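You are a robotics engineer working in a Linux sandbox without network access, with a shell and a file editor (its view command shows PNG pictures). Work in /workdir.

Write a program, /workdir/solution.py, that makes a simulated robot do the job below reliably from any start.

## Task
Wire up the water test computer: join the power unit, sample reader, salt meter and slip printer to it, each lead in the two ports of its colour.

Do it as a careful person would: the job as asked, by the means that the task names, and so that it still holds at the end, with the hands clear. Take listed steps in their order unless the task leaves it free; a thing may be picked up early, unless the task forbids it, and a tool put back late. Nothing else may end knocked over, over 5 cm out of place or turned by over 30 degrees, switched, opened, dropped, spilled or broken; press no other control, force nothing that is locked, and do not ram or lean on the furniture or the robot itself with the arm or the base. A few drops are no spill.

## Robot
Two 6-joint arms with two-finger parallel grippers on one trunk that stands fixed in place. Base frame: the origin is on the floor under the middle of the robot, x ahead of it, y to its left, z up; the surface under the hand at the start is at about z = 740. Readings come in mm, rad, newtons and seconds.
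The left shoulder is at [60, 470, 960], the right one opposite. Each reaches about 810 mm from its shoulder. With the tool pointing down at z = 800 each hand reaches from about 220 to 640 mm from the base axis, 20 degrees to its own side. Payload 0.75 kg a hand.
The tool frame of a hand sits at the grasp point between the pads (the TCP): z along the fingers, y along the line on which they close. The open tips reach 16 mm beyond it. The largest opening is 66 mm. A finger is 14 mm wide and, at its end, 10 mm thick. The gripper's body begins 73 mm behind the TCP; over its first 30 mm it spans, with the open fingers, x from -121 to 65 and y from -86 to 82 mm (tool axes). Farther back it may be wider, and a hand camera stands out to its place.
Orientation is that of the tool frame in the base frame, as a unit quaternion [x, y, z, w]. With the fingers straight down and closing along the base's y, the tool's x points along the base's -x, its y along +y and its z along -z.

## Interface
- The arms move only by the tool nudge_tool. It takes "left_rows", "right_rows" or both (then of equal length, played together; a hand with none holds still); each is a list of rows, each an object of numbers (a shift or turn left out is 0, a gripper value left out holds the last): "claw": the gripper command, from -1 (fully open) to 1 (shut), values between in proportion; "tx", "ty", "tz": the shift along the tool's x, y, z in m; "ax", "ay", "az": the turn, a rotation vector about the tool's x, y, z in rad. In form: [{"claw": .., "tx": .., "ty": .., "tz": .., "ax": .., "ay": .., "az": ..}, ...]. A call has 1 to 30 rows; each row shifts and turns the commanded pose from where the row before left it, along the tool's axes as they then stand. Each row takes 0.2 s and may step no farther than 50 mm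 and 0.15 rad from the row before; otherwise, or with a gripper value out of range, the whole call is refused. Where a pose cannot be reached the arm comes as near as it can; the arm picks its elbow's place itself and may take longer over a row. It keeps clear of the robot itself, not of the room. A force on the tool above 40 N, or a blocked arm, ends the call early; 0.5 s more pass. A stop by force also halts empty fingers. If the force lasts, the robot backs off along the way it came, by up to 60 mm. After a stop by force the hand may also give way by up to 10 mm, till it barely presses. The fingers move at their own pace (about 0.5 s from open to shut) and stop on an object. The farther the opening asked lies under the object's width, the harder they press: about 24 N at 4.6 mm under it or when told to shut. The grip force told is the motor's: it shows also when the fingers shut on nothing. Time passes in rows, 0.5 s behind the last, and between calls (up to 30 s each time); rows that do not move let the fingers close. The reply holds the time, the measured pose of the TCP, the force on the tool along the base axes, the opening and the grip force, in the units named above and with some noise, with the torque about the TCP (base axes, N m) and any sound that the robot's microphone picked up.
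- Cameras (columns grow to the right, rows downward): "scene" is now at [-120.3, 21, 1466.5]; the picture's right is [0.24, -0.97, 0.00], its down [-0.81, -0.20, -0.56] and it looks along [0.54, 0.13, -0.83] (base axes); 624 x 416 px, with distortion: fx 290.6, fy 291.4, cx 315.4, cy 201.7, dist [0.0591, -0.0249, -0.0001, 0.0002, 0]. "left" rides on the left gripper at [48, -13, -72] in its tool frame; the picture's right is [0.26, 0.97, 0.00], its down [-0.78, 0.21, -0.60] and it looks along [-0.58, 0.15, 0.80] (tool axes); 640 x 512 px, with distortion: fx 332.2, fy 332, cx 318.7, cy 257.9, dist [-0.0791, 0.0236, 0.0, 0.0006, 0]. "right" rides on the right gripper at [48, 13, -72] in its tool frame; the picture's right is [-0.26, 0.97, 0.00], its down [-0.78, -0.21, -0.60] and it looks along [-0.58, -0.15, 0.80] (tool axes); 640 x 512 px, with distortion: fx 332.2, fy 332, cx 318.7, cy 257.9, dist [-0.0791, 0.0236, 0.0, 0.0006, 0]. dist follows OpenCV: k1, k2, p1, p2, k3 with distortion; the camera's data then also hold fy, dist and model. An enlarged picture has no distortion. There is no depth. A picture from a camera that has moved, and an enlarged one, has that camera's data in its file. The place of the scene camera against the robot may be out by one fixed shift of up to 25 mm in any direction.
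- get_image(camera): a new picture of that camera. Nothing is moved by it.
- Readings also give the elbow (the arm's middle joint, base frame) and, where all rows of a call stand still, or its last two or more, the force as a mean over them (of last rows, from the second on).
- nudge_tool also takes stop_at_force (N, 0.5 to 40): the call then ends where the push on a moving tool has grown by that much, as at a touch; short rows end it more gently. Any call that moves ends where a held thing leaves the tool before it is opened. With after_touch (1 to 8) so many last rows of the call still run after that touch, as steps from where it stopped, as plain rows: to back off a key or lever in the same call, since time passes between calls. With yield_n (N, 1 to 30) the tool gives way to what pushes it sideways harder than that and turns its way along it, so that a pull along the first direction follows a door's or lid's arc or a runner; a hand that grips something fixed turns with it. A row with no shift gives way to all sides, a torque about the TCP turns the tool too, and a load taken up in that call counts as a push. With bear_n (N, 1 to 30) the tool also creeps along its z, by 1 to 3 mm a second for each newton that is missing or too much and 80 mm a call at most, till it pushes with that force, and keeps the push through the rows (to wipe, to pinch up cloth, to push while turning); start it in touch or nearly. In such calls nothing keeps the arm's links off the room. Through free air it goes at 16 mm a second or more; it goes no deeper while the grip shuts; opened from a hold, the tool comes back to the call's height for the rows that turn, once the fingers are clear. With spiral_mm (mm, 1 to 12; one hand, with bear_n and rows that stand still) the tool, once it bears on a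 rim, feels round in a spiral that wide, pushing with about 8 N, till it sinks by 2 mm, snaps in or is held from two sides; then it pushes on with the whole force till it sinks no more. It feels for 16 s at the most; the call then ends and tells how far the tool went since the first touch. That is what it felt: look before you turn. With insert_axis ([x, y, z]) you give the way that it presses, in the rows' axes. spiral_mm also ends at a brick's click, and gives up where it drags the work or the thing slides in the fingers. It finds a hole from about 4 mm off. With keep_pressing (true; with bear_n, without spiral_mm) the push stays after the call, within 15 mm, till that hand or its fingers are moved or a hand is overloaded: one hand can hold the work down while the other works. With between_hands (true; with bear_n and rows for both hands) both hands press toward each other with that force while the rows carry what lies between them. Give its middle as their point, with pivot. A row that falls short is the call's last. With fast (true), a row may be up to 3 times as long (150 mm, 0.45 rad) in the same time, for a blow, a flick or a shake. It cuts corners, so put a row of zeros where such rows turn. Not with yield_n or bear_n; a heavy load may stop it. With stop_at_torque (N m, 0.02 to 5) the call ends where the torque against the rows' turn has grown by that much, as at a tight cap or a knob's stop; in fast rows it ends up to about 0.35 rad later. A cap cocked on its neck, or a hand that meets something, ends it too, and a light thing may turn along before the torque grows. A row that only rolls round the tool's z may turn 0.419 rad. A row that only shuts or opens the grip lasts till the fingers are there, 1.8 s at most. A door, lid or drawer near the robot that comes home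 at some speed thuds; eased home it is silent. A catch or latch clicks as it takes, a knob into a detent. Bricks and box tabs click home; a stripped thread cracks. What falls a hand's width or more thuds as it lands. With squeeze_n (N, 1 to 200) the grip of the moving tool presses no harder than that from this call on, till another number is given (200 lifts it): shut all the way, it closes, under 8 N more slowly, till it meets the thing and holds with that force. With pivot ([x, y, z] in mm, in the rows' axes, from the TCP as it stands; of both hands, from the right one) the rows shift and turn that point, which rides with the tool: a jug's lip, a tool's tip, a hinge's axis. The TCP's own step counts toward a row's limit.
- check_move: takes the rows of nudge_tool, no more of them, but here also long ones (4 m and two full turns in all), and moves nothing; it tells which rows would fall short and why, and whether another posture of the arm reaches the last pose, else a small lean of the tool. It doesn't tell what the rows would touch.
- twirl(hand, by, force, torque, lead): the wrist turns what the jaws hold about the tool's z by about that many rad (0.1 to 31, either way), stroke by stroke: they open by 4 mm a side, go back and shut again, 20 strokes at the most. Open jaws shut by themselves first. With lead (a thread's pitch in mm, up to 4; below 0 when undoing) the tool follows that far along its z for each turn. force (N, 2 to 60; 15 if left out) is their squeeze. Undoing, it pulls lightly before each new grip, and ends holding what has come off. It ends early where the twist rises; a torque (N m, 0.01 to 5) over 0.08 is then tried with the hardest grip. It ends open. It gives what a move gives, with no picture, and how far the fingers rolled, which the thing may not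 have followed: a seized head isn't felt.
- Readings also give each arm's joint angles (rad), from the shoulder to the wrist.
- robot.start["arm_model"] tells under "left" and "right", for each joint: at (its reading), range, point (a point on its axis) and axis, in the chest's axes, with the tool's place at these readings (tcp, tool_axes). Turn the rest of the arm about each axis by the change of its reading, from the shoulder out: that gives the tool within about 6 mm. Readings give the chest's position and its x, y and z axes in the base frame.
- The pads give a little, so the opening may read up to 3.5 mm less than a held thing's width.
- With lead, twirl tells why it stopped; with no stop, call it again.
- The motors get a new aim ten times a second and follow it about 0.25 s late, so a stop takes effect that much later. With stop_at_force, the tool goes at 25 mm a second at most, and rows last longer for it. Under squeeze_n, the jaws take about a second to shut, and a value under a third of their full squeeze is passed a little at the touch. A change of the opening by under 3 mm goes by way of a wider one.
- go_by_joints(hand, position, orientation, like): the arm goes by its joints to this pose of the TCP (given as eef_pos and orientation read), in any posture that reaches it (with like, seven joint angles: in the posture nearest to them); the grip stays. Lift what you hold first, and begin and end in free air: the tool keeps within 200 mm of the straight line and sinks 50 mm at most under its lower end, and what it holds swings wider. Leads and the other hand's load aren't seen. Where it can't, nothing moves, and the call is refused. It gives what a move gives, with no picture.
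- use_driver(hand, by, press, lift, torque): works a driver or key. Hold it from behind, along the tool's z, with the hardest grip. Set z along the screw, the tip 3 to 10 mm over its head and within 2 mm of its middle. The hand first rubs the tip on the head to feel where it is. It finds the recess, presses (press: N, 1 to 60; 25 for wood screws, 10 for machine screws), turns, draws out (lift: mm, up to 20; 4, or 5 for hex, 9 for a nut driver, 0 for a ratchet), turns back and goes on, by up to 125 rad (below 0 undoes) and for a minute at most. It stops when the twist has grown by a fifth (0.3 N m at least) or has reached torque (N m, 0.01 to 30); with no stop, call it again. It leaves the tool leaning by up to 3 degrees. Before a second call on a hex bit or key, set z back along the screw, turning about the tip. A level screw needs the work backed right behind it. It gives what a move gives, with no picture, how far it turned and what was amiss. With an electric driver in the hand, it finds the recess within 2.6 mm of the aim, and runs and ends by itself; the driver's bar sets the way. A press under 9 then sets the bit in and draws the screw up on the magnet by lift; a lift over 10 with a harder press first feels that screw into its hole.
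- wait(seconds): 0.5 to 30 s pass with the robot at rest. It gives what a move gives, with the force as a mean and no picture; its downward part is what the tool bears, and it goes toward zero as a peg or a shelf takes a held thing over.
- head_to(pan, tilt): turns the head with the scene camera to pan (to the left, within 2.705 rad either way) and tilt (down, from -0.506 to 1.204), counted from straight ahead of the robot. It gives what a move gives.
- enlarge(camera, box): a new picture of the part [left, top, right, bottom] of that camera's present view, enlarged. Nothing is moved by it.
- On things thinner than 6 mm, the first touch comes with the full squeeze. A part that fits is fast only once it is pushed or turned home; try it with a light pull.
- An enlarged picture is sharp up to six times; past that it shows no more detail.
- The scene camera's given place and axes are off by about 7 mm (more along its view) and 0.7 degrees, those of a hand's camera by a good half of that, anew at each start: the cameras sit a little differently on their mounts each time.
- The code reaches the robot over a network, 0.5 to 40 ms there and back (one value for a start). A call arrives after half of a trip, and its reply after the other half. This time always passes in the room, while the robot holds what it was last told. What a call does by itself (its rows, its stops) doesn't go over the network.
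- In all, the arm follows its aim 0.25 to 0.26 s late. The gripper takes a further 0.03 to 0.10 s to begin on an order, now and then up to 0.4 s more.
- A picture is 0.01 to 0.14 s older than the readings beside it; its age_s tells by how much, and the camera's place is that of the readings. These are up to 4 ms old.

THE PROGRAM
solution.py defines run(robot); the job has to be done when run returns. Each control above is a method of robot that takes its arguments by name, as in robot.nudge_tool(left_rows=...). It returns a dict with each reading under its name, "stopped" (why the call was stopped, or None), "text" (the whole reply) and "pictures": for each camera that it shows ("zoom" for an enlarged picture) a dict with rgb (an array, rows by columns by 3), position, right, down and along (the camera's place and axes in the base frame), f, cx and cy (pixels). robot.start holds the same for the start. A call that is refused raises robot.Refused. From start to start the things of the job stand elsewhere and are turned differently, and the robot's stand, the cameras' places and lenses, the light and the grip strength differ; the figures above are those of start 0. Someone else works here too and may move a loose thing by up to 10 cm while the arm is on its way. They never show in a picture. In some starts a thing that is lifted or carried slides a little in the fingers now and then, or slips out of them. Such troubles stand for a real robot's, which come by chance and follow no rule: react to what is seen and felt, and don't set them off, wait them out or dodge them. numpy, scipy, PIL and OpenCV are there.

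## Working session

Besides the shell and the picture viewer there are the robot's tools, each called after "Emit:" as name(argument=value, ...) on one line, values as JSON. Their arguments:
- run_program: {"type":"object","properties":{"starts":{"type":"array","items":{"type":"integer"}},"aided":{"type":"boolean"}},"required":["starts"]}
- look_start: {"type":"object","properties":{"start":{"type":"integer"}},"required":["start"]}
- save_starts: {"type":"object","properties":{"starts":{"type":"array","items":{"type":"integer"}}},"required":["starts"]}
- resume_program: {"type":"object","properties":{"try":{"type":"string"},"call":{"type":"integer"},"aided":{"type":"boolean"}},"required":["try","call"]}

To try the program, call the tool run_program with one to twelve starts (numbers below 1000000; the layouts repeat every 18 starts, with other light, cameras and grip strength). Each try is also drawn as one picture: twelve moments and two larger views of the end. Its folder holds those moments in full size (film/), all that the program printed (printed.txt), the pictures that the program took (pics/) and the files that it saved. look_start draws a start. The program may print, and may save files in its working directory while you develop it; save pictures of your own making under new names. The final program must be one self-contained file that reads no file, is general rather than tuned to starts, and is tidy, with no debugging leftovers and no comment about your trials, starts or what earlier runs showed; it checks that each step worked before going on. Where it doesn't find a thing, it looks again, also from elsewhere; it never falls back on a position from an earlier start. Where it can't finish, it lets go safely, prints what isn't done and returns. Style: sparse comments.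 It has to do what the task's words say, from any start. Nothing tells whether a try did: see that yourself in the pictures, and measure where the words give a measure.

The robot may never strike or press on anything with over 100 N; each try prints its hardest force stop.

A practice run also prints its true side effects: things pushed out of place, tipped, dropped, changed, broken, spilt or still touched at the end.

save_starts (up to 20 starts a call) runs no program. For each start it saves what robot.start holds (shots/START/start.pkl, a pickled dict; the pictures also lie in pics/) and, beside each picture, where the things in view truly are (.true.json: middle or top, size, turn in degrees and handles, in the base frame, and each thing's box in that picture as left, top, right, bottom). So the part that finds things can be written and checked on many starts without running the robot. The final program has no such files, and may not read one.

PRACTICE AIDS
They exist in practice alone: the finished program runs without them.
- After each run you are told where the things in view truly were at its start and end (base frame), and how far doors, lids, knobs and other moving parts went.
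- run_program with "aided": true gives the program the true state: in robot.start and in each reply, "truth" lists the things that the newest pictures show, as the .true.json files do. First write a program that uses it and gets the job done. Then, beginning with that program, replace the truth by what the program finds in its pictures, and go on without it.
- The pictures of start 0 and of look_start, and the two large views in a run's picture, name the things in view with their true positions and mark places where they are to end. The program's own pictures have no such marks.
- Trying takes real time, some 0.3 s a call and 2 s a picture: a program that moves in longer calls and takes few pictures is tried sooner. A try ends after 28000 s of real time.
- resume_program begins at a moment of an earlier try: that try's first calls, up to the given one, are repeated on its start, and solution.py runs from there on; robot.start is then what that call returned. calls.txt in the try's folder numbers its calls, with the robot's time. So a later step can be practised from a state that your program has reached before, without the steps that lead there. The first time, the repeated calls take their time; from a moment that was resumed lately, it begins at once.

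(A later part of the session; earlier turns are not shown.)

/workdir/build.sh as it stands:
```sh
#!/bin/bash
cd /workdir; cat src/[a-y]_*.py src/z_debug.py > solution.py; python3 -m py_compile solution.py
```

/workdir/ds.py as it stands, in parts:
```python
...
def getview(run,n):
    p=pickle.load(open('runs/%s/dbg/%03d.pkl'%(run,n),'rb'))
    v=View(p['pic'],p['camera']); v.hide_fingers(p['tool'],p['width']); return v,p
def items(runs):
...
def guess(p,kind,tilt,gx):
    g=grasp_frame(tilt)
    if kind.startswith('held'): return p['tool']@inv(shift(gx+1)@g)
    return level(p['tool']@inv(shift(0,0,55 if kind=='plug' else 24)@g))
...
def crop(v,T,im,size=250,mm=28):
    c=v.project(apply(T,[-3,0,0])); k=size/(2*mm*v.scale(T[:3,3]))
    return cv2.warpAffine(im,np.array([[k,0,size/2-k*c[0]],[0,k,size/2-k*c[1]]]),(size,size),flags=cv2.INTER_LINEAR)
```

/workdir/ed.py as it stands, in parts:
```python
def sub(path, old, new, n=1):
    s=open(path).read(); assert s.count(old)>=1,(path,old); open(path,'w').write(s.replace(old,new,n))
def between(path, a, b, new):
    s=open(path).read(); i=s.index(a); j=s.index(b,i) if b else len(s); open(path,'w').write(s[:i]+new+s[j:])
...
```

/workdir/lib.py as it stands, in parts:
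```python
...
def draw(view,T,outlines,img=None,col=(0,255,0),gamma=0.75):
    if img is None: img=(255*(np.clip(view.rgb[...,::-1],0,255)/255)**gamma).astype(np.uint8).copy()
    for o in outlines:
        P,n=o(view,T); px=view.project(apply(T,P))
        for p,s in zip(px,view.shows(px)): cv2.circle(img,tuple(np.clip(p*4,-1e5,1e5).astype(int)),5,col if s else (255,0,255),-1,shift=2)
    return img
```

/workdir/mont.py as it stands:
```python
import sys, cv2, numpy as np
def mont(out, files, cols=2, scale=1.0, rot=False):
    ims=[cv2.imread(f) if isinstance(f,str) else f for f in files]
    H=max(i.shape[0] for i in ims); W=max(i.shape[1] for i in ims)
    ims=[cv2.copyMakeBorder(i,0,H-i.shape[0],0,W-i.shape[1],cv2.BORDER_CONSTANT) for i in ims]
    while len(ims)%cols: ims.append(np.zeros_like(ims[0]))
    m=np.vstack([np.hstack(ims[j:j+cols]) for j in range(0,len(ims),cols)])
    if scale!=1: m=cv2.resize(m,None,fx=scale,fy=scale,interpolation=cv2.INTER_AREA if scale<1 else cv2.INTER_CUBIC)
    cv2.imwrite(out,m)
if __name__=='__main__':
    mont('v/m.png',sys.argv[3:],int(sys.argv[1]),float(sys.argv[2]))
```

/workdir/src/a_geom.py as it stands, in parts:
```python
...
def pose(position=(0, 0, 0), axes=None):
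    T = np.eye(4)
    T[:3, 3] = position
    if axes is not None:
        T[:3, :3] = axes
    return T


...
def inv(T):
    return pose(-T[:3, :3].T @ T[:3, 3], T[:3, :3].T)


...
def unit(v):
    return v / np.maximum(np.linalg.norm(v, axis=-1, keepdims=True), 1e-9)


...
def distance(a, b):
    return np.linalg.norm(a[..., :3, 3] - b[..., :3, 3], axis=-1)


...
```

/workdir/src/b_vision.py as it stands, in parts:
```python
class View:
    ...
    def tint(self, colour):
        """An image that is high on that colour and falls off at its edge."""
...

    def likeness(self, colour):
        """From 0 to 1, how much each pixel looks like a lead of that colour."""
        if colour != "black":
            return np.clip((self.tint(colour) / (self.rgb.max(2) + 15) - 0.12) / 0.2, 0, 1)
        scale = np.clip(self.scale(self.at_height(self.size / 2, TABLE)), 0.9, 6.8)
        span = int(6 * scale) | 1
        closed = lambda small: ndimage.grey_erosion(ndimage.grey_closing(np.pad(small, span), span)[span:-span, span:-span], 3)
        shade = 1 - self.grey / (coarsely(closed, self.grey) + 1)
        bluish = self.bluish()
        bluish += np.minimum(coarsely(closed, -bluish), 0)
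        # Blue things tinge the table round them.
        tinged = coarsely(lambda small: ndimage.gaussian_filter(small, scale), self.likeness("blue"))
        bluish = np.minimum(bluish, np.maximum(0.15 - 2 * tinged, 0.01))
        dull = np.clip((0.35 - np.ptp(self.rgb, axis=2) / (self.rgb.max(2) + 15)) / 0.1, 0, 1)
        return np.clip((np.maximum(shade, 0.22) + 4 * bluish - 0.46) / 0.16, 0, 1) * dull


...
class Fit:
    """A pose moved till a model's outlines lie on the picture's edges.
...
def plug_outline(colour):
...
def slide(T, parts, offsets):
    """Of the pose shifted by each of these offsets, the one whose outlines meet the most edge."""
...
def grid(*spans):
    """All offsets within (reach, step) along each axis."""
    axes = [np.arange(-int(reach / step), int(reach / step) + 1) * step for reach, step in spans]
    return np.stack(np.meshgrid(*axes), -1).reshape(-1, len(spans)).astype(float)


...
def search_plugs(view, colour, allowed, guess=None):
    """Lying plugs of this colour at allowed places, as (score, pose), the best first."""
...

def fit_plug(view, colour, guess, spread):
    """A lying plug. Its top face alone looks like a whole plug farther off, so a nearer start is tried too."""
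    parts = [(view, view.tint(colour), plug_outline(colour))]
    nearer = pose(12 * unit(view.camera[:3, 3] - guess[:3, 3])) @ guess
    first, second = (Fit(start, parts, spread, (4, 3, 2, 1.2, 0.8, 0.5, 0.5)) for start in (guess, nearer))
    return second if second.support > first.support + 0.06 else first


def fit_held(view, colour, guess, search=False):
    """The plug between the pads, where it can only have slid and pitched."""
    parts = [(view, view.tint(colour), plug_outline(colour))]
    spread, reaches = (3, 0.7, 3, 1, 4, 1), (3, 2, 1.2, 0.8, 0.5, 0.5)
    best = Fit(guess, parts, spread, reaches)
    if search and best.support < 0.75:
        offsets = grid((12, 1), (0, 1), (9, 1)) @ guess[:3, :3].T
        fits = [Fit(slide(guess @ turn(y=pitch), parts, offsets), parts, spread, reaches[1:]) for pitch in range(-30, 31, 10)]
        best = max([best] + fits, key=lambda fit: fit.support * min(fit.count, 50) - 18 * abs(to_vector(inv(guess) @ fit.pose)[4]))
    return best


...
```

```bash
cd /workdir && cat src/f_job.py src/z_debug.py; cat ed.py lf.sh lg.sh; cat ds.py
```

```text
AWKWARD = 10.0
PORT_TILTS = (14, 20, 26, 32, 38, 44)
RELAY_TILTS = (-15, 0, 14, 20, 26, 38)
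# A plug that intrudes by more mm than this is moved out of the way.
IN_THE_WAY = 22.0


class Job:
    def __init__(self, robot):
        self.arms = [Arm(robot, side) for side in ("left", "right")]
        self.bench = Bench(robot, self.arms)
        self.order, self.doubtful, self.uppers = [], [], []
        self.untanglings = 0
        self.faults = (Trouble, robot.Refused, ValueError, IndexError, cv2.error)

    def cost(self, arm, tools):
        cost = self.bench.strain(arm, tools)
        return cost + 100 * (cost > AWKWARD)

    def direct_ways(self, plugs, port):
        """Each arm and grasp, with what it costs to take each of these plugs straight to the port."""
        for arm, tilt in itertools.product(self.arms, PORT_TILTS):
            grasp = grasp_frame(tilt)
            tools = [port.place @ shift(-gap) @ grasp for gap in (BODY[0], STAND_OFF + 25)]
            at_port = self.cost(arm, tools).max() + excess((arm.stretch(arm.frame @ tools[0]) - 0.85) / 0.035)
            if at_port < 150:
                yield at_port + self.cost(arm, plugs @ grasp) + ((tilt - 22) / 16) ** 2, arm, grasp

    def intrusion(self, port, points):
        """By how many mm this port's plug, lying at these points, is in the way of the plugs that go in before it."""
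        earlier = self.order[:self.order.index(port)]
        worst = self.bench.intrusion(earlier, points)
        for first in (p for p in earlier if p.colour == port.colour):
            # On the wrong side of its other end, a lead would loop over itself.
            x, y = np.moveaxis(points[..., :2] - first.place[:2, 3], -1, 0)
            worst = np.maximum(worst, SIDE_ROOM + x / 4 - y * np.sign(port.place[1, 3] - first.place[1, 3]))
        return worst

    def relay_grasps(self, plug, limit):
        """Arms and grasps that reach the plug. Close to the plate the fingers may also lean or turn away from it."""
        twists = [(0, 0)] + [(-25, 0), (25, 0), (0, -30), (0, 30)] * int(plug[0, 3] < PLATE_FRONT + 75)
        found = []
        for arm, tilt, flip, (roll, skew) in itertools.product(self.arms, RELAY_TILTS, (0, 180), twists):
            grasp = turn(roll, 0, skew) @ grasp_frame(tilt, flip)
            cost = self.cost(arm, plug @ grasp)[0]
            if cost < limit:
                found.append((cost + ((tilt - 14) / 16) ** 2 + flip / 90 + (abs(roll) + abs(skew)) / 6, arm, grasp, flip))
        return sorted(found, key=lambda f: f[0])[:24]

    def relay_ways(self, port, wish):
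        """Each arm and grasp, with the best spot to lay the port's plug down at and the cost of that."""
        plug = port.plug
        spots, costs, swept = self.bench.clear_spots(plug, port.colour)
        for end in (p.place if p.filled else p.plug for p in self.bench.ports_of(port.colour) if p is not port):
            costs += 0 if end is None else excess((distance(spots, end) - LEAD + 100) / 20)
        costs += distance(spots, plug) / 150
        # A plug stays as it is laid only if it points away from its lead.
        ahead, aside, _ = apply(inv(plug), spots[:, :3, 3]).T
        bearing = heading(plug) + np.degrees(np.arctan2(aside, 130 + np.maximum(ahead, 0)))
        costs += excess((np.abs(wrap(bearing - heading(spots))) - 25) / 25)
        onward = np.min([np.full(len(spots), 300)] + [way[0] for way in self.direct_ways(spots, port)], 0)
        if wish:
            intrusion = self.intrusion(port, spots[:, :3, 3])
            costs += wish(spots) + 14 * swept + np.minimum(excess(intrusion / 7), 6 + np.abs(intrusion) / 6) + np.minimum(onward / 3, 3)
        else:
            costs += onward + swept + np.clip(self.bench.hemming(spots[:, :3, 3]) - PENNED, 0, 30) / 10
        best = np.argsort(costs)[:1500]
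        spots, costs = spots[best], costs[best]
        for at_plug, arm, grasp, flip in self.relay_grasps(plug, 100 + (0 if wish else 3 * AWKWARD)):
            swing = np.abs(wrap(heading(spots) + flip) - wrap(heading(plug) + flip))
            total = costs + 2 * self.cost(arm, spots @ grasp) + 300 * (swing > 160)
            yield at_plug + total.min() + 6 + 5 * port.relays, arm, grasp, spots[np.argmin(total)]

    def plan(self, port, wish=None):
        """How to take the port's plug to the port or, with a wish, to the spot on the table that costs least by it.

        Gives the port, the arm, its grasp, and the spot if the plug is to be laid down; None if no arm reaches.
        """
        plug = port.plug
        ways = [] if wish else [(cost[0], arm, grasp, None) for cost, arm, grasp in self.direct_ways(plug[None], port)
                                if cost[0] < 100 + 3 * AWKWARD]
        if min((way[0] for way in ways), default=np.inf) > 7 or port.failures > 2:
            ways += self.relay_ways(port, wish)
        luck = np.random.default_rng(port.failures)
        ways.sort(key=lambda way: way[0] + luck.uniform(0, 2 * port.failures))
        for cost, arm, grasp, spot in ways[:10]:
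            goal = port.place @ shift(-BODY[0]) if spot is None else spot
            start, end = (arm.frame @ T @ grasp for T in (plug, goal))
            if arm.can_follow([raised(start, 60), start, raised(start, 60), raised(end, 30), end]):
                note("plan", str(port), plug, arm.side, "tilt", np.degrees(np.arcsin(grasp[0, 2])), "cost", cost, "spot", spot, "wish" if wish else "")
                port.relays += spot is not None and not wish
                port.failures += spot is not None and port.relays > 3
                port.waits += bool(wish)
                return port, arm, grasp, spot
        return None

    def carrying_height(self, port):
        """Lifted high, a lead that is in at its other end does not sweep the table, but it lifts what lies across it."""
        other, = (p for p in self.bench.ports_of(port.colour) if p is not port)
        across = self.bench.hemming(other.place[:3, 3]) > SIDE_ROOM and self.bench.hemming(port.plug[:3, 3]) < PENNED
        return HIGH if other.filled and not across else CRUISE

    def carry(self, port, arm, grasp, spot):
        try:
            if port.failures and spot is None:
                register(self.bench, arm, port.place[1, 3])
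            foremost = BODY[0] - 7.5 - front_edge(grasp) if spot is None else 5
            Pick(self.bench, arm, port.colour, arm.frame @ port.plug, grasp).take(foremost, port.failures)
            if spot is None:
                Insertion(self.bench, arm, port, grasp).run(self.carrying_height(port))
            else:
                lay_down(arm, spot, self.carrying_height(port))
                port.last_plug = spot
        except self.faults:
            port.failures += 1
            raise

    def assign(self, colour):
        """Gives the open ports of a colour their plugs, and tells both ports, the one nearer to the plugs first."""
        plugs = self.bench.loose[colour]
        near, far = sorted(self.bench.ports_of(colour), key=lambda p: (not p.filled, sum(distance(p.place, T) ** 2 for T in plugs)))
        side = np.sign(far.place[1, 3] - near.place[1, 3])
        skip = near.filled or len(plugs) == 1 and distance(far.last_plug, plugs[0]) < distance(near.last_plug, plugs[0])
        plugs = [None] * int(skip) + sorted(plugs, key=lambda T: side * T[1, 3] - 0.3 * T[0, 3]) + [None] * 2
        for port, plug in zip((near, far), plugs):
            port.plug, port.last_plug = plug, port.last_plug if plug is None else plug
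        return near, far

    def arrange(self):
        """Gives each port its turn.

        The inner devices' leads go in at one end first and are completed last. In between, the outer leads
        are laid across them one after the other, so that no loose plug has to be taken from under a lead.
        """
        bench = self.bench
        middle = np.mean([p.place[1, 3] for p in bench.ports if p.on_computer])
        pairs = sorted((self.assign(c) for c in COLOURS if bench.ports_of(c)), key=lambda pair: max(abs(p.place[1, 3] - middle) for p in pair))

        def hindrance(pair):
            others = [p.plug[:3, 3] for outer in pairs[2:] for p in outer if p not in pair and p.plug is not None]
            return (-sum(p.filled for p in pair), sum(p.plug is None for p in pair),
                    max(bench.intrusion(pair, np.reshape(others, (-1, 3))), default=0))

        order = [near for near, _ in pairs[:2]] + [p for pair in sorted(pairs[2:], key=hindrance) for p in pair]
        order += [far for _, far in pairs[1::-1]]
        self.order = sorted(order, key=lambda p: 0 if p.filled else p.failures // 3)

    def toward(self, port):
        """The next move toward plugging this port: first the plugs that are in its way are moved off."""
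        later = [p for p in self.order[self.order.index(port) + 1:] if p.plug is not None and p.waits + p.failures < 4]
        for other in sorted(later, key=lambda p: p.colour != port.colour):
            own = [p for p in self.order[:self.order.index(other)] if p.colour == port.colour]
            in_way = lambda T: self.intrusion(other, T[:3, 3]) if other.colour == port.colour else self.bench.intrusion(own, T[:3, 3])
            if in_way(other.plug) > IN_THE_WAY:
                move = self.plan(other, lambda spots: 0)
                if move and in_way(move[-1]) < in_way(other.plug) - IN_THE_WAY:
                    return move
                note("not moved", str(other), in_way(other.plug))
        return self.plan(port)

    def far_pair(self):
        """The inner ports of the two leads that end up wide apart: hooked together, these would not reach."""
        for left, right in itertools.permutations(filter(None, map(self.bench.ports_of, COLOURS)), 2):
            if left[0].place[1, 3] - right[1].place[1, 3] > 100:
                return left[0], right[1]
        return ()

    def untangle(self, left, right):
        """The move that takes the upper of two crossed leads off the lower, if they are crossed."""
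        if left.plug is None or right.plug is None or self.untanglings > 8:
            return None
        self.untanglings += 1
        if left.plug[0, 3] > right.plug[0, 3]:
            overlap = (inv(left.plug) @ right.plug)[1, 3]
        else:
            overlap = -(inv(right.plug) @ left.plug)[1, 3]
        if not self.uppers and self.untanglings < 3:
            uppers = self.bench.crossings((left.colour, right.colour), (left.plug, right.plug))
            crossed = overlap + 20 * (len(uppers) % 2) > 0
            # The black lead is seen more surely where it lies on top.
            self.uppers = sorted(uppers, key=lambda colour: colour != "black")[:1] if crossed else uppers[:2]
        else:
            crossed = overlap > 0
            self.uppers = self.uppers if len(self.uppers) % 2 == crossed else self.uppers[1:]
        uppers = self.uppers
        note("untangle", uppers, overlap)
        if not crossed and len(set(uppers)) < 2:
            self.untanglings = np.inf
            return None
        upper, lower = (right, left) if uppers[:1] == [right.colour] else (left, right)
        side = 1 if (upper is left) == crossed else -1
        if crossed and len(set(uppers)) < 2 and side * (upper.place[1, 3] - lower.plug[1, 3]) > 40:
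            return self.toward(upper)
        beyond = lambda spots: side * (inv(lower.plug) @ spots)[..., 1, 3]
        outer, = (p for p in self.bench.ports_of(upper.colour) if p is not upper)
        if crossed and outer.plug is not None and beyond(outer.plug) < 100 and outer.waits < 3:
            return self.plan(outer, lambda spots: excess((130 - beyond(spots)) / 4))
        return self.plan(upper, lambda spots: ((beyond(spots) - 55) / 7) ** 2)

    def next_move(self):
        self.bench.survey()
        self.arrange()
        port = next((p for p in self.order if p.plug is not None and p.failures < 10), None)
        if port is None:
            return None
        pair = self.far_pair()
        move = port in pair and self.untangle(*pair) or self.toward(port)
        if move is None:
            port.failures += 1
            raise Trouble(f"no arm reaches the {port.colour} plug")
        return move

    def plug_in(self):
        idle = 0
        for _ in range(70):
            try:
                move = self.next_move()
                if move:
                    self.carry(*move)
            except self.faults as trouble:
                print(f"Trouble: {trouble}.")
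                if not isinstance(trouble, Trouble): note("EXCEPTION", __import__("traceback").format_exc())
                self.clear_hands()
                continue
            idle = 0 if move else idle + 1
            if idle > 2 or idle and all(p.filled for p in self.bench.ports):
                return

    def clear_hands(self):
        for arm in self.arms:
            recover(self.bench, arm)

    def inspect(self):
        """Goes over all plugs that are in, since a tug on a lead loosens a plug without a sound."""
        self.doubtful = []
        for arm in self.arms:
            for port in sorted(self.bench.ports, key=lambda p: arm.sign * p.place[1, 3]):
                try:
                    if port.filled and port.insertion.arm is arm and not port.insertion.inspect():
                        self.doubtful.append(port)
                except self.faults as trouble:
                    print(f"Trouble: {trouble}.")
                    if not isinstance(trouble, Trouble): note("EXCEPTION", __import__("traceback").format_exc())
                    self.doubtful.append(port)
                    recover(self.bench, arm)
            recover(self.bench, arm)
        return not self.doubtful

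    def work(self):
        bench = self.bench
        for arm in self.arms:
            arm.park()
        for arm in self.arms:
            arm.calibrate()
            arm.park()
        bench.find_ports()
        for arm in self.arms:
            register(bench, arm, 190 * arm.sign)
            arm.park()
        for _ in range(3):
            self.plug_in()
            if self.inspect():
                return

    def report(self):
        missing = [str(p) for p in self.bench.ports if not p.filled or p in self.doubtful]
        missing += [f"the {c} ports (not found)" for c in COLOURS if not self.bench.ports_of(c)]
        print("Not done: no plug is surely home in " + ", ".join(missing) + "." if missing else "All four leads are plugged in.")


def run(robot):
    job = Job(robot)
    try:
        job.work()
    except job.faults as trouble:
        print(f"Trouble: {trouble}.")
        if not isinstance(trouble, Trouble): note("EXCEPTION", __import__("traceback").format_exc())
    job.clear_hands()
    job.report()


import os, pickle, time
np.set_printoptions(suppress=True, linewidth=200, precision=1)
_calls = [0]; _pics = [0]


def _fmt(a):
    if isinstance(a, np.ndarray):
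        if a.shape == (4, 4): return "<%d %d %d y%d>" % (*a[:3, 3], heading(a))
        if a.shape == (6,) and np.abs(a[3:]).max() < 3.2 and not getattr(a, "raw", 0): a = a * [1, 1, 1, 57.3, 57.3, 57.3]
        return "[" + " ".join("%.1f" % v for v in a.ravel()) + "]"
    if isinstance(a, (float, np.floating)): return "%.2f" % a
    if isinstance(a, (list, tuple)): return "(" + ", ".join(_fmt(x) for x in a) + ")"
    return str(a)


def note(*a):
    print("#%d p%d" % (_calls[0], _pics[0]), *[_fmt(x) for x in a], flush=True)


def extra(r):
    return [l for l in r["text"].split("\n") if not l.startswith(("left", "right", "chest", "head", "clock", "stops so far"))]


_fit = Fit.__init__; _last = []
def _fit2(self, start, parts, *a, **k):
    _fit(self, start, parts, *a, **k)
    view = parts[0][0]
    if getattr(view, "number", None) is None: return
    img = getattr(view, "drawn", None)
    if img is None:
        img = view.drawn = (255 * (np.clip(view.rgb[..., ::-1], 0, 255) / 255) ** 0.75).astype(np.uint8).copy()
    img = img.copy()
    for v, _, o in parts:
        if v is view:
            px = v.project(apply(self.pose, o(v, self.pose)[0]))
            for p, s in zip(px, v.shows(px)):
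                cv2.circle(img, tuple(np.clip(p * 4, -1e5, 1e5).astype(int).tolist()), 5, (0, 255, 0) if s else (255, 0, 255), -1, shift=2)
    cv2.putText(img, "p%d s%.2f" % (view.number, self.support), (5, 25), 0, 0.8, (0, 255, 255), 2)
    cv2.imwrite("dbg/%03d.jpg" % view.number, img)
Fit.__init__ = _fit2

_look = Arm.look
def _look2(self, *a, **k):
    v = _look(self, *a, **k); _pics[0] += 1; v.number = _pics[0]
    cv2.imwrite("dbg/%03d.jpg" % v.number, np.clip(v.rgb[..., ::-1], 0, 255).astype(np.uint8))
    pickle.dump(dict(pic=_last[0], camera=v.camera, tool=self.tool, width=self.width, side=self.side), open("dbg/%03d.pkl" % v.number, "wb"))
    return v
Arm.look = _look2


_rec = []
_send = Arm.send
def _send2(self, rows, **options):
    before = dict(tool0=self.tool, joints0=self.joints.copy(), command=self.command, held=self.held is not None)
    try:
        return _send(self, rows, **options)
    finally:
        r = _reply[0]
        _rec.append(dict(before, n=_calls[0], side=self.side, rows=rows, options=options, tool=self.tool, joints=self.joints.copy(), after=self.command,
                         cj=self.solve(before["command"])[0], force=r[self.side + "_ft_force"], torque=r[self.side + "_torque"], clock=r["clock"], stopped=r["stopped"], width=self.width))
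Arm.send = _send2
_reply = [None]


class _Robot:
    def __init__(self, r): self.r = r; self.start = r.start; self.Refused = r.Refused
    def __getattr__(self, n):
        f = getattr(self.r, n)
        def g(**k):
            _calls[0] += 1
            out = f(**k)
            if n == "nudge_tool": _reply[0] = out
            if n == "enlarge": _last[:] = [out["pictures"]["zoom"]]
            if n in ("nudge_tool", "go_by_joints", "wait") and extra(out): note("!!", str(extra(out)).replace("; the commanded pose is now the measured one", "")[:260])
            if n == "check_move" and "short" in out["text"]: note("check", out["text"][:130])
            if n == "enlarge" and k["camera"] == "scene": pickle.dump(_last[0], open("dbg/s%03d.pkl" % _calls[0], "wb"))
            return out
        return g


_run = run
def run(robot):
    os.makedirs("dbg", exist_ok=True)
    import sys
    out = sys.stdout; sys.stdout = open("log.txt", "w")
    try: _run(_Robot(robot))
    finally:
        pickle.dump(dict(rec=_rec, start={k: v for k, v in robot.start.items() if k != "pictures"}), open("rec.pkl", "wb"))
        sys.stdout.close(); sys.stdout = out
        print("".join(l for l in open("log.txt") if not l.startswith("#"))[-900:])
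def sub(path, old, new, n=1):
    s=open(path).read(); assert s.count(old)>=1,(path,old); open(path,'w').write(s.replace(old,new,n))
def between(path, a, b, new):
    s=open(path).read(); i=s.index(a); j=s.index(b,i) if b else len(s); open(path,'w').write(s[:i]+new+s[j:])
G,V,A,B,H,J=('/workdir/src/'+n+'.py' for n in ('a_geom','b_vision','c_arm','d_bench','e_hands','f_job'))
#!/bin/bash
# lf.sh run from to [extra regex to drop]
awk -v a=${2:-0} -v b=${3:-99999} '{ if ($0 ~ /^#/) {n=substr($1,2)+0}; if (n>=a && n<=b) print }' /workdir/runs/$1/log.txt | grep -v -E "^#[0-9]+ p[0-9]+ (front|calibration|stand|ports|${4:-zzz}) " | sed "s/(the readings.*//; s/'stops so far[^']*', //; s/the //g; s/stopped in row . (\(left\|right\) hand): force on tool passed its limit at/STOP/" | cut -c1-${W:-130}
#!/bin/bash
# usage: lg.sh run [from] [to]
d=$(ls -d /workdir/runs/$1* | head -1)
grep -v " miss " $d/log.txt | grep -v "!! \['stops so far[^']*'\]$" | sed "s/'stops so far[^']*', //; s/the \(left\|right\) tool went since the first touch/went/; s/stopped in row . (\(left\|right\) hand): //" | awk -v a=${2:-0} -v b=${3:-99999} '{ if ($0 ~ /^#/) {n=substr($1,2)+0}; if (n>=a && n<=b) print }' | cut -c1-${W:-170}
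# dataset of hand looks: (run, pic number, kind, colour, tilt, flip)
from lib import *
import re
def getview(run,n):
    p=pickle.load(open('runs/%s/dbg/%03d.pkl'%(run,n),'rb'))
    v=View(p['pic'],p['camera']); v.hide_fingers(p['tool'],p['width']); return v,p
def items(runs):
    for run in runs:
        first=False
        for l in open(f'runs/{run}/log.txt'):
            w=l.split()
            if not l.startswith('#'): continue
            if w[2]=='plan': colour=w[4]; tilt=float(re.search(r'tilt (\S+)',l)[1])
            if w[2]=='grip': first=True; gx=float(w[3])
            if w[2] in('plug','plug2'): yield run,int(w[1][1:]),w[2],colour,tilt,0
            if w[2]=='held': yield run,int(w[1][1:]),'held0' if first else 'held',colour,tilt,gx; first=False
def guess(p,kind,tilt,gx):
    g=grasp_frame(tilt)
    if kind.startswith('held'): return p['tool']@inv(shift(gx+1)@g)
    return level(p['tool']@inv(shift(0,0,55 if kind=='plug' else 24)@g))
RUNS='017_start33 017_start2 016_start9 018_start43 018_start48 018_start37 018_start39'.split()
def crop(v,T,im,size=250,mm=28):
    c=v.project(apply(T,[-3,0,0])); k=size/(2*mm*v.scale(T[:3,3]))
    return cv2.warpAffine(im,np.array([[k,0,size/2-k*c[0]],[0,k,size/2-k*c[1]]]),(size,size),flags=cv2.INTER_LINEAR)
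```

```bash
cd /workdir && cat t34.py t35.py t36.py; ./lf.sh 027_start110 195 420 "miss|near|enter|port" | head -90
```

```text
from ds import *
import os
runs=sorted(os.path.basename(d) for d in glob.glob('runs/02[34]_*'))
S=[]
for run,n,kind,col,tilt,gx in items(runs):
    if kind!='plug': continue
    v,p=getview(run,n); g=guess(p,kind,tilt,gx)
    found=[f for f in search_plugs(v,col,lambda q:np.linalg.norm(q-g[:3,3])<49,g) if f[0]>.5]
    if not found: continue
    plug=max(found,key=lambda f:f[0]-distance(f[1],g)/250)[1]
    ray=unit(plug[:3,3]-v.camera[:3,3])
    fits=[fit_plug(v,col,pose(ray*d)@plug) for d in (0,-8,-16,8)]
    s=[f.support for f in fits]; k=int(np.argmax(s)); S.append((s[0],max(s[:2]),max(s[:3]),max(s)))
    if s[k]>s[0]+0.05: print(run,n,col,np.round(s,2),[round(f.pose[2,3]-g[2,3],1) for f in fits])
print(len(S),np.percentile(S,[2,10,25,50],axis=0).round(2))
from ds import *
import os
runs=sorted(os.path.basename(d) for d in glob.glob('runs/02[34]_*'))
k=0;N=0
for run,n,kind,col,tilt,gx in items(runs):
    if kind!='plug2': continue
    v,p=getview(run,n); g=guess(p,kind,tilt,gx); parts=[(v,v.tint(col),plug_outline(col))]
    a=Fit(g,parts,(3,3,3,4,5,4),(4,3,2,1.2,.8,.5,.5)); b=fit_plug(v,col,g,(3,3,3,4,5,4)); N+=1
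    if b.support>a.support+1e-6: print(run,n,col,round(a.support,2),round(b.support,2),(a.pose-g)[:3,3].round(1),(b.pose-g)[:3,3].round(1))
print(N)
from ds import *
import sys
ims=[]
for run,n,col,tilt,kind in [('027_start110',5,'red',20,'plug'),('027_start110',6,'red',20,'plug2'),('027_start110',22,'red',32,'plug'),('024_start110',23,'blue',14,'plug2')]:
    v,p=getview(run,n); g=guess(p,kind,tilt,0)
    if kind=='plug': g=max(search_plugs(v,col,lambda q:np.linalg.norm(q-g[:3,3])<49,g),key=lambda f:f[0])[1]
    f=fit_plug(v,col,g,(6,6,6,4,4,10))
    t=v.tint(col); t=np.clip(t*255/np.percentile(t,99.5),0,255).astype(np.uint8)
    ims+=[crop(v,f.pose,draw(v,f.pose,[plug_outline(col)]),390,30),crop(v,f.pose,cv2.cvtColor(t,8),390,30)]
    print(f.support,f.count)
mont('v/m.png',ims,4,1)
#201 p35 loose red ((0.82, <213 -144 747 y117>))
#201 p35 loose yellow ((0.93, <356 -173 747 y-12>), (0.92, <377 -20 747 y-9>))
#202 p35 plan red port of computer <213 -144 747 y117> right tilt 14.00 cost 20.56 spot <328 30 747 y18> 
#202 p35 TEST twist [4.4 162.3 36.0]
#204 p36 plug red 0.94 0.93 [-2.6 4.1 2.0 -0.4 -4.9 -1.9]
#206 p37 plug2 [0.0 0.0 0.0 -0.5 -6.3 -0.0] 0.95 clutter (5, 9, 14, 19, 28, 34, 39, 33, 38, 66, 87, 99, 94, 83)
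#210 p37 grip -19.00 0 0.00
#214 p38 plug red 0.94 0.92 [2.5 1.7 -2.7 -1.1 -0.7 3.5]
#216 p39 plug2 [0.0 0.0 0.0 -2.6 -2.3 -0.1] 0.97 clutter (1, 5, 13, 20, 28, 36, 41, 49, 52, 59, 65, 64, 65, 92)
#219 p39 !! ['STOP 45 N 
test trouble right arm was stopped: STOP 45 N 
#225 p39 loose black ((0.93, <357 82 747 y-6>), (0.87, <340 -72 747 y-6>), (0.23, <429 -544 747 y135>))
#225 p39 loose blue ((0.95, <316 394 747 y3>), (0.95, <327 240 747 y3>))
#235 p43 loose red ((0.85, <212 -143 747 y119>))
#235 p43 loose yellow ((0.93, <358 -174 747 y-15>), (0.92, <377 -20 747 y-9>))
#236 p43 plan red port of computer <212 -143 747 y119> right tilt 20.00 cost 26.65 spot <328 30 747 y18> 
#236 p43 TEST twist [6.1 156.6 34.7]
#238 p44 plug red 0.96 0.96 [-3.8 5.4 -1.5 -3.0 -2.0 -2.2]
#240 p45 plug2 [0.0 0.0 0.0 -3.3 -2.4 -0.1] 0.97 clutter (5, 2, 2, 8, 16, 27, 38, 49, 61, 87, 120, 146, 161, 162)
#244 p45 grip -11.00 0 0.10
#248 p46 plug red 0.96 0.95 [1.0 8.0 0.1 -1.8 -1.4 4.4]
#250 p47 plug2 [0.0 0.0 0.0 -3.1 -2.1 -0.1] 0.96 clutter (3, 2, 2, 7, 18, 32, 46, 61, 75, 89, 95, 93, 93, 90)
#253 p47 !! ['STOP 46 N 
test trouble right arm was stopped: STOP 46 N 
#259 p47 loose black ((0.94, <357 82 747 y-6>), (0.87, <340 -72 747 y-6>), (0.21, <428 -543 747 y135>))
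#259 p47 loose blue ((0.95, <316 394 747 y3>), (0.95, <327 240 747 y3>))
#269 p51 loose red ((0.80, <205 -150 747 y122>))
#269 p51 loose yellow ((0.93, <351 -172 747 y-12>), (0.92, <377 -20 747 y-9>))
#270 p51 check right hand would fall short: row 4, 5, 6 (row 4: arm would meet robot's body; short by 6.0 mm and 0.035 rad; anothe
#271 p51 check right hand would fall short: row 4, 5, 6 (row 4: arm would meet robot's body; short by 9.0 mm and 0.052 rad; anothe
#272 p51 check right hand would fall short: row 2, 3, 4 (row 2: arm would meet robot's body; short by 3.0 mm and 0.0 rad; another 
#273 p51 plan red port of computer <205 -150 747 y122> right tilt 12.95 cost 50.90 spot <328 -366 747 y72> 
#273 p51 TEST twist [-168.8 -45.2 -22.2]
#275 p52 plug red 0.91 0.91 [-9.4 5.5 -3.4 -1.8 -3.0 -0.7]
#277 p53 plug2 [0.0 0.0 0.0 -1.7 -2.8 -0.0] 0.94 clutter (75, 61, 33, 4, 0, 0, 0, 0, 0, 19, 34, 49, 49, 50)
#281 p53 grip -3.00 0 17.20
#281 p53 DRAW BACK
#291 p53 loose black ((0.94, <357 82 747 y-6>), (0.86, <340 -72 747 y-6>), (0.21, <429 -545 747 y138>))
#291 p53 loose blue ((0.95, <316 394 747 y3>), (0.95, <327 240 747 y3>))
#291 p53 loose red ((0.95, <339 -323 747 y59>))
#291 p53 loose yellow ((0.95, <369 -178 747 y12>), (0.93, <377 -21 747 y-6>))
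#292 p53 plan red port of computer <339 -323 747 y59> right tilt 20.00 cost 29.00 spot <400 30 747 y36> 
#292 p53 TEST twist [0.0 160.0 0.0]
#294 p54 plug red 0.97 0.93 [0.4 -11.9 2.4 -0.6 -0.7 1.0]
#296 p55 plug2 [0.0 0.0 0.0 -0.7 -0.6 -0.0] 0.97 clutter (0, 0, 0, 0, 0, 0, 0, 0, 0, 0, 0, 0, 0, 0)
#299 p55 grip -3.00 0 16.90
#312 p56 verify black <346 -73 747 y-18> ((0.66, <351 -66 747 y-3>))
#312 p56 loose black ((0.95, <357 82 747 y-6>), (0.75, <346 -73 747 y-3>), (0.21, <429 -544 747 y135>))
#312 p56 loose blue ((0.95, <316 394 747 y3>), (0.95, <327 240 747 y3>))
#312 p56 loose red ((0.89, <387 21 747 y6>), (0.46, <373 -180 747 y-66>))
#312 p56 loose yellow ((0.93, <377 -21 747 y-6>), (0.87, <369 -179 747 y9>))
#313 p56 plan blue port of sample reader <316 394 747 y3> left tilt 0.00 cost 9.11 spot <304 318 747 y18> 
#315 p57 plug blue 0.89 0.87 [5.9 -21.6 6.7 -1.7 -0.3 8.5]
test trouble blue plug lies otherwise than it seemed
#321 p57 loose black ((0.95, <357 82 747 y-6>), (0.75, <346 -73 747 y-3>), (0.23, <429 -544 747 y135>))
#321 p57 loose blue ((0.96, <316 394 747 y3>), (0.95, <327 240 747 y3>))
#321 p57 loose red ((0.89, <387 21 747 y6>), (0.47, <372 -176 747 y-66>))
#321 p57 loose yellow ((0.93, <377 -21 747 y-6>), (0.87, <369 -179 747 y9>))
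#322 p57 plan yellow port of slip printer <369 -179 747 y9> right tilt 20.00 cost 0.31 spot None 
#324 p58 plug yellow 0.82 0.85 [4.1 -3.0 -0.5 0.5 -0.8 4.9]
#326 p59 plug2 [0.0 0.0 0.0 1.0 -0.2 0.0] 0.88 clutter (13, 17, 29, 39, 33, 24, 23, 24, 24, 22, 16, 9, 3, 2)
#329 p59 grip -23.00 0 12.80
#329 p59 TOW
#334 p60 plug yellow 0.87 0.91 [37.9 2.5 -1.5 1.0 1.0 -7.2]
#336 p61 plug2 [0.0 0.0 0.0 1.3 0.8 -0.0] 0.96 clutter (66, 71, 72, 65, 49, 40, 35, 37, 38, 49, 97, 188, 281, 328)
#340 p61 grip 1.00 0 17.30
#340 p61 TOW
#345 p62 plug yellow 0.96 0.84 [22.0 2.9 1.5 0.1 -1.3 -27.0]
#347 p63 plug2 [0.0 0.0 0.0 1.1 -0.3 0.0] 0.97 clutter (62, 69, 68, 66, 55, 53, 51, 53, 57, 60, 58, 53, 50, 51)
#350 p63 grip 1.00 0 17.10
#350 p63 TOW
#355 p64 plug yellow 0.96 0.89 [0.2 -1.6 -2.3 0.3 0.3 9.5]
#357 p65 plug2 [0.0 0.0 0.0 0.3 1.1 -0.0] 0.96 clutter (48, 42, 32, 33, 38, 40, 40, 37, 34, 32, 35, 38, 39, 38)
#360 p65 grip -13.00 0 17.00
#360 p65 TOW
#365 p66 plug yellow 0.90 0.95 [9.0 3.4 -0.8 0.0 1.2 -7.8]
#367 p67 plug2 [0.0 0.0 0.0 1.1 0.5 -0.0] 0.96 clutter (53, 55, 42, 33, 39, 39, 40, 33, 25, 17, 16, 15, 19, 25)
#370 p67 grip -11.00 0 17.00
#370 p67 TOW
#375 p68 plug yellow 0.82 0.66 [0.7 -0.3 -0.4 -0.2 1.4 -2.5]
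#377 p69 plug2 [0.0 0.0 0.0 0.9 0.7 -0.0] 0.96 clutter (49, 46, 39, 34, 41, 38, 36, 28, 22, 16, 20, 25, 26, 30)
#380 p69 grip 1.00 0 17.10
#380 p69 DRAW BACK
#383 p70 held [0.2 -0.1 0.9 -0.5 1.3 0.1] 0.97 63
#386 p72 held [-0.1 0.0 0.1 -0.4 0.3 -0.1] 0.96 64 0.10
#388 p73 held [-0.2 0.0 0.2 -0.3 0.4 -0.1] 0.91 62 0.17
#390 p74 held [-0.2 0.1 0.2 -0.2 0.5 -0.1] 0.93 63 0.16
#393 p75 held [-0.1 0.1 0.2 -0.2 0.2 0.1] 0.91 64 0.26
#394 p75 seat [9.5 -0.3 -0.8] [-17.7 -4.0 6.0] False
#395 p75 seat [11.1 -0.4 -1.0] [-22.8 -4.3 12.2] False
```

```bash
cd /workdir && cat lib.py && ./build.sh && python3 t36.py
```

```text
import glob, pickle
for f in sorted(glob.glob('/workdir/src/[a-y]_*.py')): exec(open(f).read())
from mont import mont
def note(*a): pass
np.set_printoptions(suppress=True, linewidth=200, precision=2)
def draw(view,T,outlines,img=None,col=(0,255,0),gamma=0.75):
    if img is None: img=(255*(np.clip(view.rgb[...,::-1],0,255)/255)**gamma).astype(np.uint8).copy()
    for o in outlines:
        P,n=o(view,T); px=view.project(apply(T,P))
        for p,s in zip(px,view.shows(px)): cv2.circle(img,tuple(np.clip(p*4,-1e5,1e5).astype(int)),5,col if s else (255,0,255),-1,shift=2)
    return img
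0.7205297705752901 116
0.7545806211493038 114
0.6264891259218284 113
0.12409429750655931 115
```

View /workdir/v/m.png

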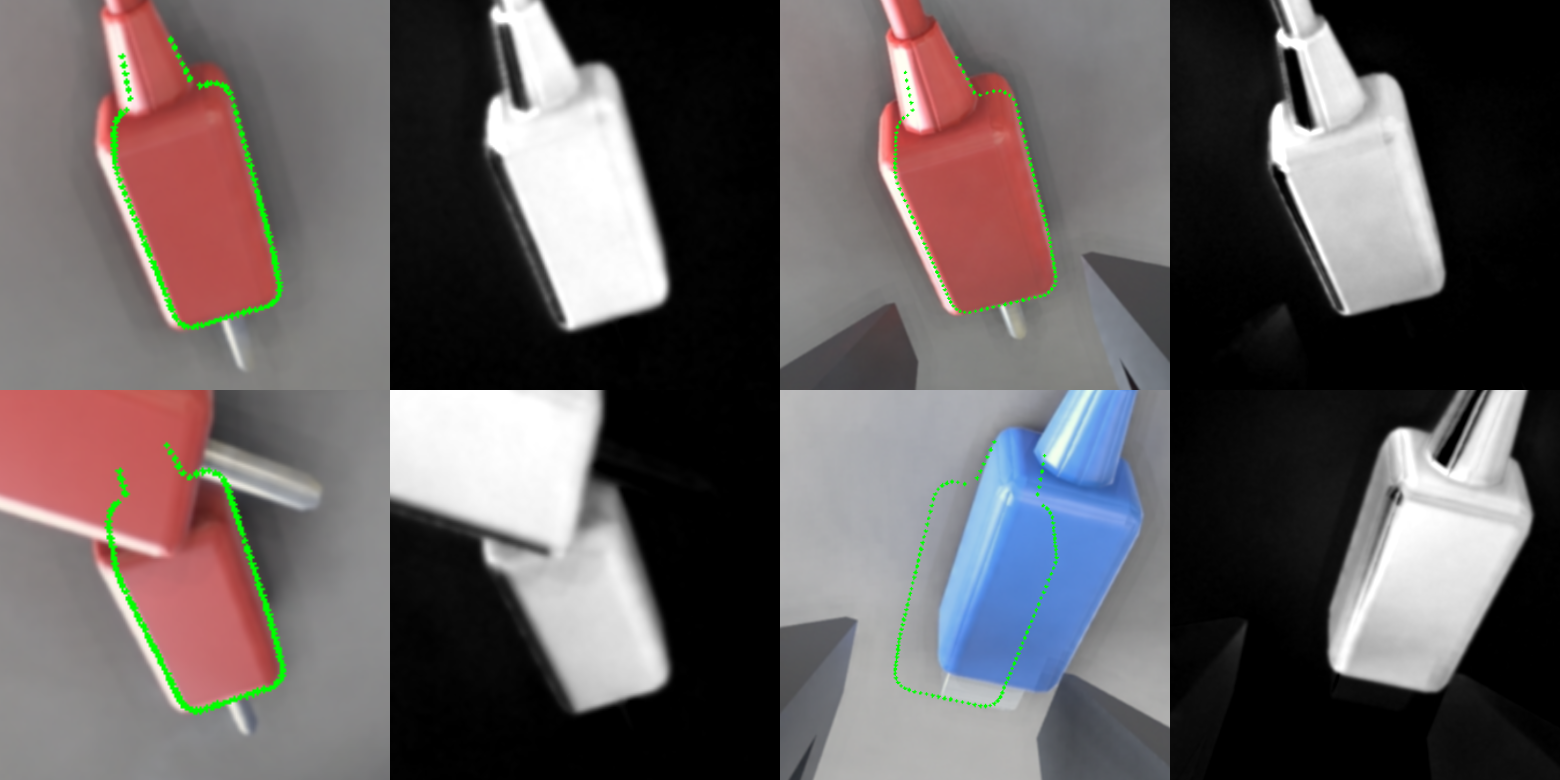

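```bash
cd /workdir && cp -r src old/src_v9 && cat > t37.py <<'E'
from ds import *
import os,sys
def unwashed(v,colour):
    plain=v.tint(colour)
    streaks=cv2.morphologyEx(v.rgb.min(2),cv2.MORPH_TOPHAT,np.ones((25,25)))
    return np.maximum(plain,np.clip(streaks/50-0.3,0,1)*cv2.dilate(plain,np.ones((25,25))))
runs=['027_start110','024_start110','024_start123','024_start99','024_start107','024_start112']
S=[]
for run,n,kind,col,tilt,gx in items(runs):
    if kind not in('plug','plug2') or col=='black': continue
    try: v,p=getview(run,n)
    except: continue
    g=guess(p,kind,tilt,gx)
    if kind=='plug':
        found=[f for f in search_plugs(v,col,lambda q:np.linalg.norm(q-g[:3,3])<49,g) if f[0]>.5]
        if not found: continue
        g=max(found,key=lambda f:f[0]-distance(f[1],g)/250)[1]
    sp=(6,6,6,4,4,10) if kind=='plug' else (3,3,3,4,5,4)
    a=fit_plug(v,col,g,sp)
    parts=[(v,unwashed(v,col),plug_outline(col))]
    nearer = pose(12 * unit(v.camera[:3, 3] - g[:3, 3])) @ g
    b=max((Fit(s,parts,sp,(4,3,2,1.2,.8,.5,.5)) for s in (g,nearer)),key=lambda f:f.support)
    S.append((a.support,b.support))
    if abs(a.support-b.support)>0.08: print(run,n,kind,col,round(a.support,2),round(b.support,2),(inv(a.pose)@b.pose)[:3,3].round(1))
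print(len(S),np.percentile(S,[2,10,25,50],axis=0).round(2))
E
time python3 t37.py
```

```text
027_start110 3 plug red 0.69 0.94 [-7.   0.1  9.9]
027_start110 5 plug red 0.72 0.96 [-6.7  0.2  9.3]
027_start110 6 plug2 red 0.74 0.95 [-6.4  0.5  6.6]
027_start110 45 plug2 red 0.11 0.24 [-7.  -6.4  7.3]
027_start110 55 plug2 red 0.97 0.55 [ 3.1 -0.  -0.6]
027_start110 68 plug yellow 0.66 0.93 [-1.4 -0.1  2. ]
024_start110 3 plug red 0.81 0.97 [ 0.1 -0.  -0.2]
024_start110 5 plug2 red 0.56 0.97 [-0.  -0.2 -1.4]
024_start110 6 plug red 0.85 0.96 [ 0.1 -0.  -0.2]
024_start110 7 plug2 red 0.73 0.97 [-4.6  0.7  8.3]
024_start110 8 plug red 0.73 0.95 [-7.9  0.2 10.7]
024_start110 10 plug red 0.73 0.96 [-7.1  0.3  9.5]
024_start110 11 plug2 red 0.76 0.96 [-6.4  0.6  6.6]
024_start110 22 plug blue 0.7 0.92 [-7.7 -0.2 11. ]
024_start110 73 plug blue 0.81 0.9 [ 0.1  0.  -0.2]
024_start110 80 plug blue 0.77 0.92 [-0.  0.  0.]
024_start99 15 plug blue 0.97 0.89 [ 0.  -0.   0.1]
024_start112 3 plug red 0.71 0.91 [-8.  -0.1 12.8]
024_start112 4 plug red 0.72 0.95 [-6.9 -0.4  9.2]
024_start112 5 plug2 red 0.75 0.93 [-5.8  0.2  5.1]
024_start112 6 plug yellow 0.77 0.91 [-0.1 -0.   0.2]
024_start112 8 plug red 0.64 0.94 [-0.1 -0.1  0.2]
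024_start112 9 plug2 red 0.53 0.91 [-7.7 -0.6  5.3]
024_start112 17 plug2 blue 0.3 0.94 [-5.4 -2.1 -2.9]
024_start112 54 plug yellow 0.97 0.85 [-0.6 -0.   1.4]
024_start112 74 plug2 red 0.87 0.97 [-0.   0.   0.1]
024_start112 77 plug2 red 0.89 0.97 [-0.1 -0.   0.1]
144 [[0.1  0.1 ]
 [0.65 0.85]
 [0.86 0.91]
 [0.95 0.94]]
real	0m57.230s
user	0m57.199s
sys	0m0.144s
```

```bash
cd /workdir && python3 - <<'E'
from ed import *
sub(V,'''    def likeness(self, colour):''','''    def tints(self, colour):
        """The tint as it is and, since glare may whiten a whole edge, with such streaks filled in."""
        plain = self.tint(colour)
        streaks = cv2.morphologyEx(self.rgb.min(2), cv2.MORPH_TOPHAT, np.ones((25, 25)))
        filled = np.maximum(plain, np.clip(streaks / 50 - 0.3, 0, 1) * cv2.dilate(plain, np.ones((25, 25))))
        return [plain] if colour == "black" else [plain, filled]

    def likeness(self, colour):''')
between(V,'def fit_plug(','def fit_held(','''def first_good(fits, enough):
    """Of these fits, the first that is good enough, or else the best."""
    best = next(fits)
    while best.support < enough and (fit := next(fits, None)):
        best = fit if fit.support > best.support + 0.06 else best
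    return best


def fit_plug(view, colour, guess, spread):
    """A lying plug. Its top face alone looks like a whole plug farther off, so other starts are tried too."""
    def fits():
        sight = unit(view.camera[:3, 3] - guess[:3, 3])
        for search, image in itertools.product((False, True), view.tints(colour)):
            parts = [(view, image, plug_outline(colour))]
            for start in (guess, pose(12 * sight) @ guess):
                start = slide(start, parts, grid((12, 1), (12, 1), (0, 1))) if search else start
                yield Fit(start, parts, spread, (4, 3, 2, 1.2, 0.8, 0.5, 0.5))
    return first_good(fits(), 0.9)


''')
E
cat > t37.py <<'E'
from ds import *
import os,sys,time
runs=['027_start110','024_start110','024_start123','024_start99','024_start107','024_start112','024_start108']
S=[]
for run,n,kind,col,tilt,gx in items(runs):
    if kind not in('plug','plug2'): continue
    try: v,p=getview(run,n)
    except: continue
    g=guess(p,kind,tilt,gx)
    if kind=='plug':
        found=[f for f in search_plugs(v,col,lambda q:np.linalg.norm(q-g[:3,3])<49,g) if f[0]>.5]
        if not found: continue
        g=max(found,key=lambda f:f[0]-distance(f[1],g)/250)[1]
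    sp=(6,6,6,4,4,10) if kind=='plug' else (3,3,3,4,5,4)
    a=Fit(g,[(v,v.tint(col),plug_outline(col))],sp,(4,3,2,1.2,.8,.5,.5))
    t=time.time(); b=fit_plug(v,col,g,sp); t=time.time()-t
    S.append((a.support,b.support,t))
    if b.support<0.85: print(run,n,kind,col,round(a.support,2),round(b.support,2),(inv(a.pose)@b.pose)[:3,3].round(1),(inv(g)@b.pose)[:3,3].round(1))
print(len(S),np.percentile(S,[2,10,25,50,100],axis=0).round(2))
E
time python3 t37.py
```

```text
027_start110 22 plug red 0.63 0.63 [0. 0. 0.] [ 10.8  -1.3 -11.8]
027_start110 23 plug2 red 0.6 0.6 [0. 0. 0.] [-0.  -1.   4.1]
027_start110 47 plug2 red 0.1 0.36 [-19.4 -10.3   7.6] [-20.8 -10.7   6.9]
027_start110 53 plug2 red 0.17 0.33 [ 9.  -4.9  9. ] [ 7.4 -7.3  8.4]
027_start110 62 plug yellow 0.84 0.84 [0. 0. 0.] [ 3.6  0.8 -4.7]
024_start110 35 plug black 0.77 0.77 [0. 0. 0.] [-1.8  0.1  4.3]
024_start110 36 plug2 black 0.3 0.85 [-5.   1.1  0.3] [-5.2  4.8 -1. ]
024_start110 37 plug black 0.67 0.67 [0. 0. 0.] [ 4.8  1.5 -5.7]
024_start110 45 plug black 0.62 0.62 [0. 0. 0.] [ 0.  -0.7  1.5]
024_start110 46 plug2 black 0.82 0.82 [0. 0. 0.] [-3.   1.6 -0.2]
024_start123 26 plug yellow 0.85 0.85 [0. 0. 0.] [-7.6 -0.7  9.2]
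024_start123 30 plug black 0.84 0.84 [0. 0. 0.] [-5.  -0.2  5.8]
024_start123 39 plug2 black 0.56 0.72 [-3.7 -0.5  1.6] [-6.2  1.9 -0.6]
024_start99 26 plug black 0.71 0.71 [0. 0. 0.] [ 0.1  0.6 -0.1]
024_start99 34 plug black 0.84 0.84 [0. 0. 0.] [-1.1  0.5  1.1]
024_start107 44 plug2 black 0.74 0.83 [-1.5 -0.5  1.8] [-6.3 -2.5  0.9]
024_start112 30 plug black 0.71 0.71 [0. 0. 0.] [ 8.5  1.7 -9.6]
024_start112 38 plug black 0.79 0.79 [0. 0. 0.] [-0.9 -1.5  2.6]
024_start108 46 plug black 0.77 0.77 [0. 0. 0.] [ 0.3 -1.2  1. ]
024_start108 47 plug2 black 0.8 0.8 [0. 0. 0.] [-1.7  5.3 -0.7]
024_start108 54 plug black 0.74 0.74 [0. 0. 0.] [ 0.3 -2.7  0.8]
024_start108 56 plug black 0.84 0.84 [0. 0. 0.] [ 4.9 -2.6 -4.5]
024_start108 58 plug black 0.63 0.63 [0. 0. 0.] [ 1.9 -1.1 -1.3]
024_start108 59 plug2 black 0.68 0.68 [0. 0. 0.] [ 1.4  1.1 -1. ]
024_start108 60 plug black 0.61 0.61 [0. 0. 0.] [ 1.2 -1.1 -1.8]
024_start108 61 plug2 black 0.69 0.69 [0. 0. 0.] [-1.  -0.4  0.9]
024_start108 62 plug black 0.83 0.83 [0. 0. 0.] [-0.4 -0.9  0.7]
024_start108 70 plug blue 0.77 0.77 [0. 0. 0.] [ 0.3 -0.5  1.5]
206 [[0.11 0.63 0.08]
 [0.6  0.83 0.08]
 [0.74 0.91 0.08]
 [0.92 0.95 0.08]
 [0.99 0.99 0.58]]
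real	1m14.521s
user	1m14.463s
sys	0m0.192s
```

```bash
cd /workdir && cat > t38.py <<'E'
from ds import *
ims=[]
L=[('024_start112',30),('024_start110',37),('024_start110',45),('024_start99',26),('024_start108',54),('024_start108',58),('024_start108',59),('024_start108',56)]
for run,n,kind,col,tilt,gx in items(sorted({r for r,_ in L})):
    if (run,n) not in L: continue
    v,p=getview(run,n); g=guess(p,kind,tilt,0)
    if kind=='plug': g=max(search_plugs(v,col,lambda q:np.linalg.norm(q-g[:3,3])<49,g),key=lambda f:f[0])[1]
    f=fit_plug(v,col,g,(6,6,6,4,4,10))
    t=v.tint(col); lo,hi=np.percentile(t,[1,99.8]); t=np.clip((t-lo)*255/(hi-lo),0,255).astype(np.uint8)
    ims+=[crop(v,f.pose,draw(v,f.pose,[plug_outline(col)],gamma=.5),300,30),crop(v,f.pose,cv2.cvtColor(t,8),300,30)]
    print(run,n,f.support,f.count)
mont('v/m.png',ims,4,1)
E
python3 t38.py
```

```text
024_start108 54 0.7389572878696011 118
024_start108 56 0.8362623459716715 116
024_start108 58 0.630556973151456 114
024_start108 59 0.6777318367483186 116
024_start110 37 0.6653452452320242 116
024_start110 45 0.6248594042159226 115
024_start112 30 0.7075272184015835 116
024_start99 26 0.7084983569137208 115
```

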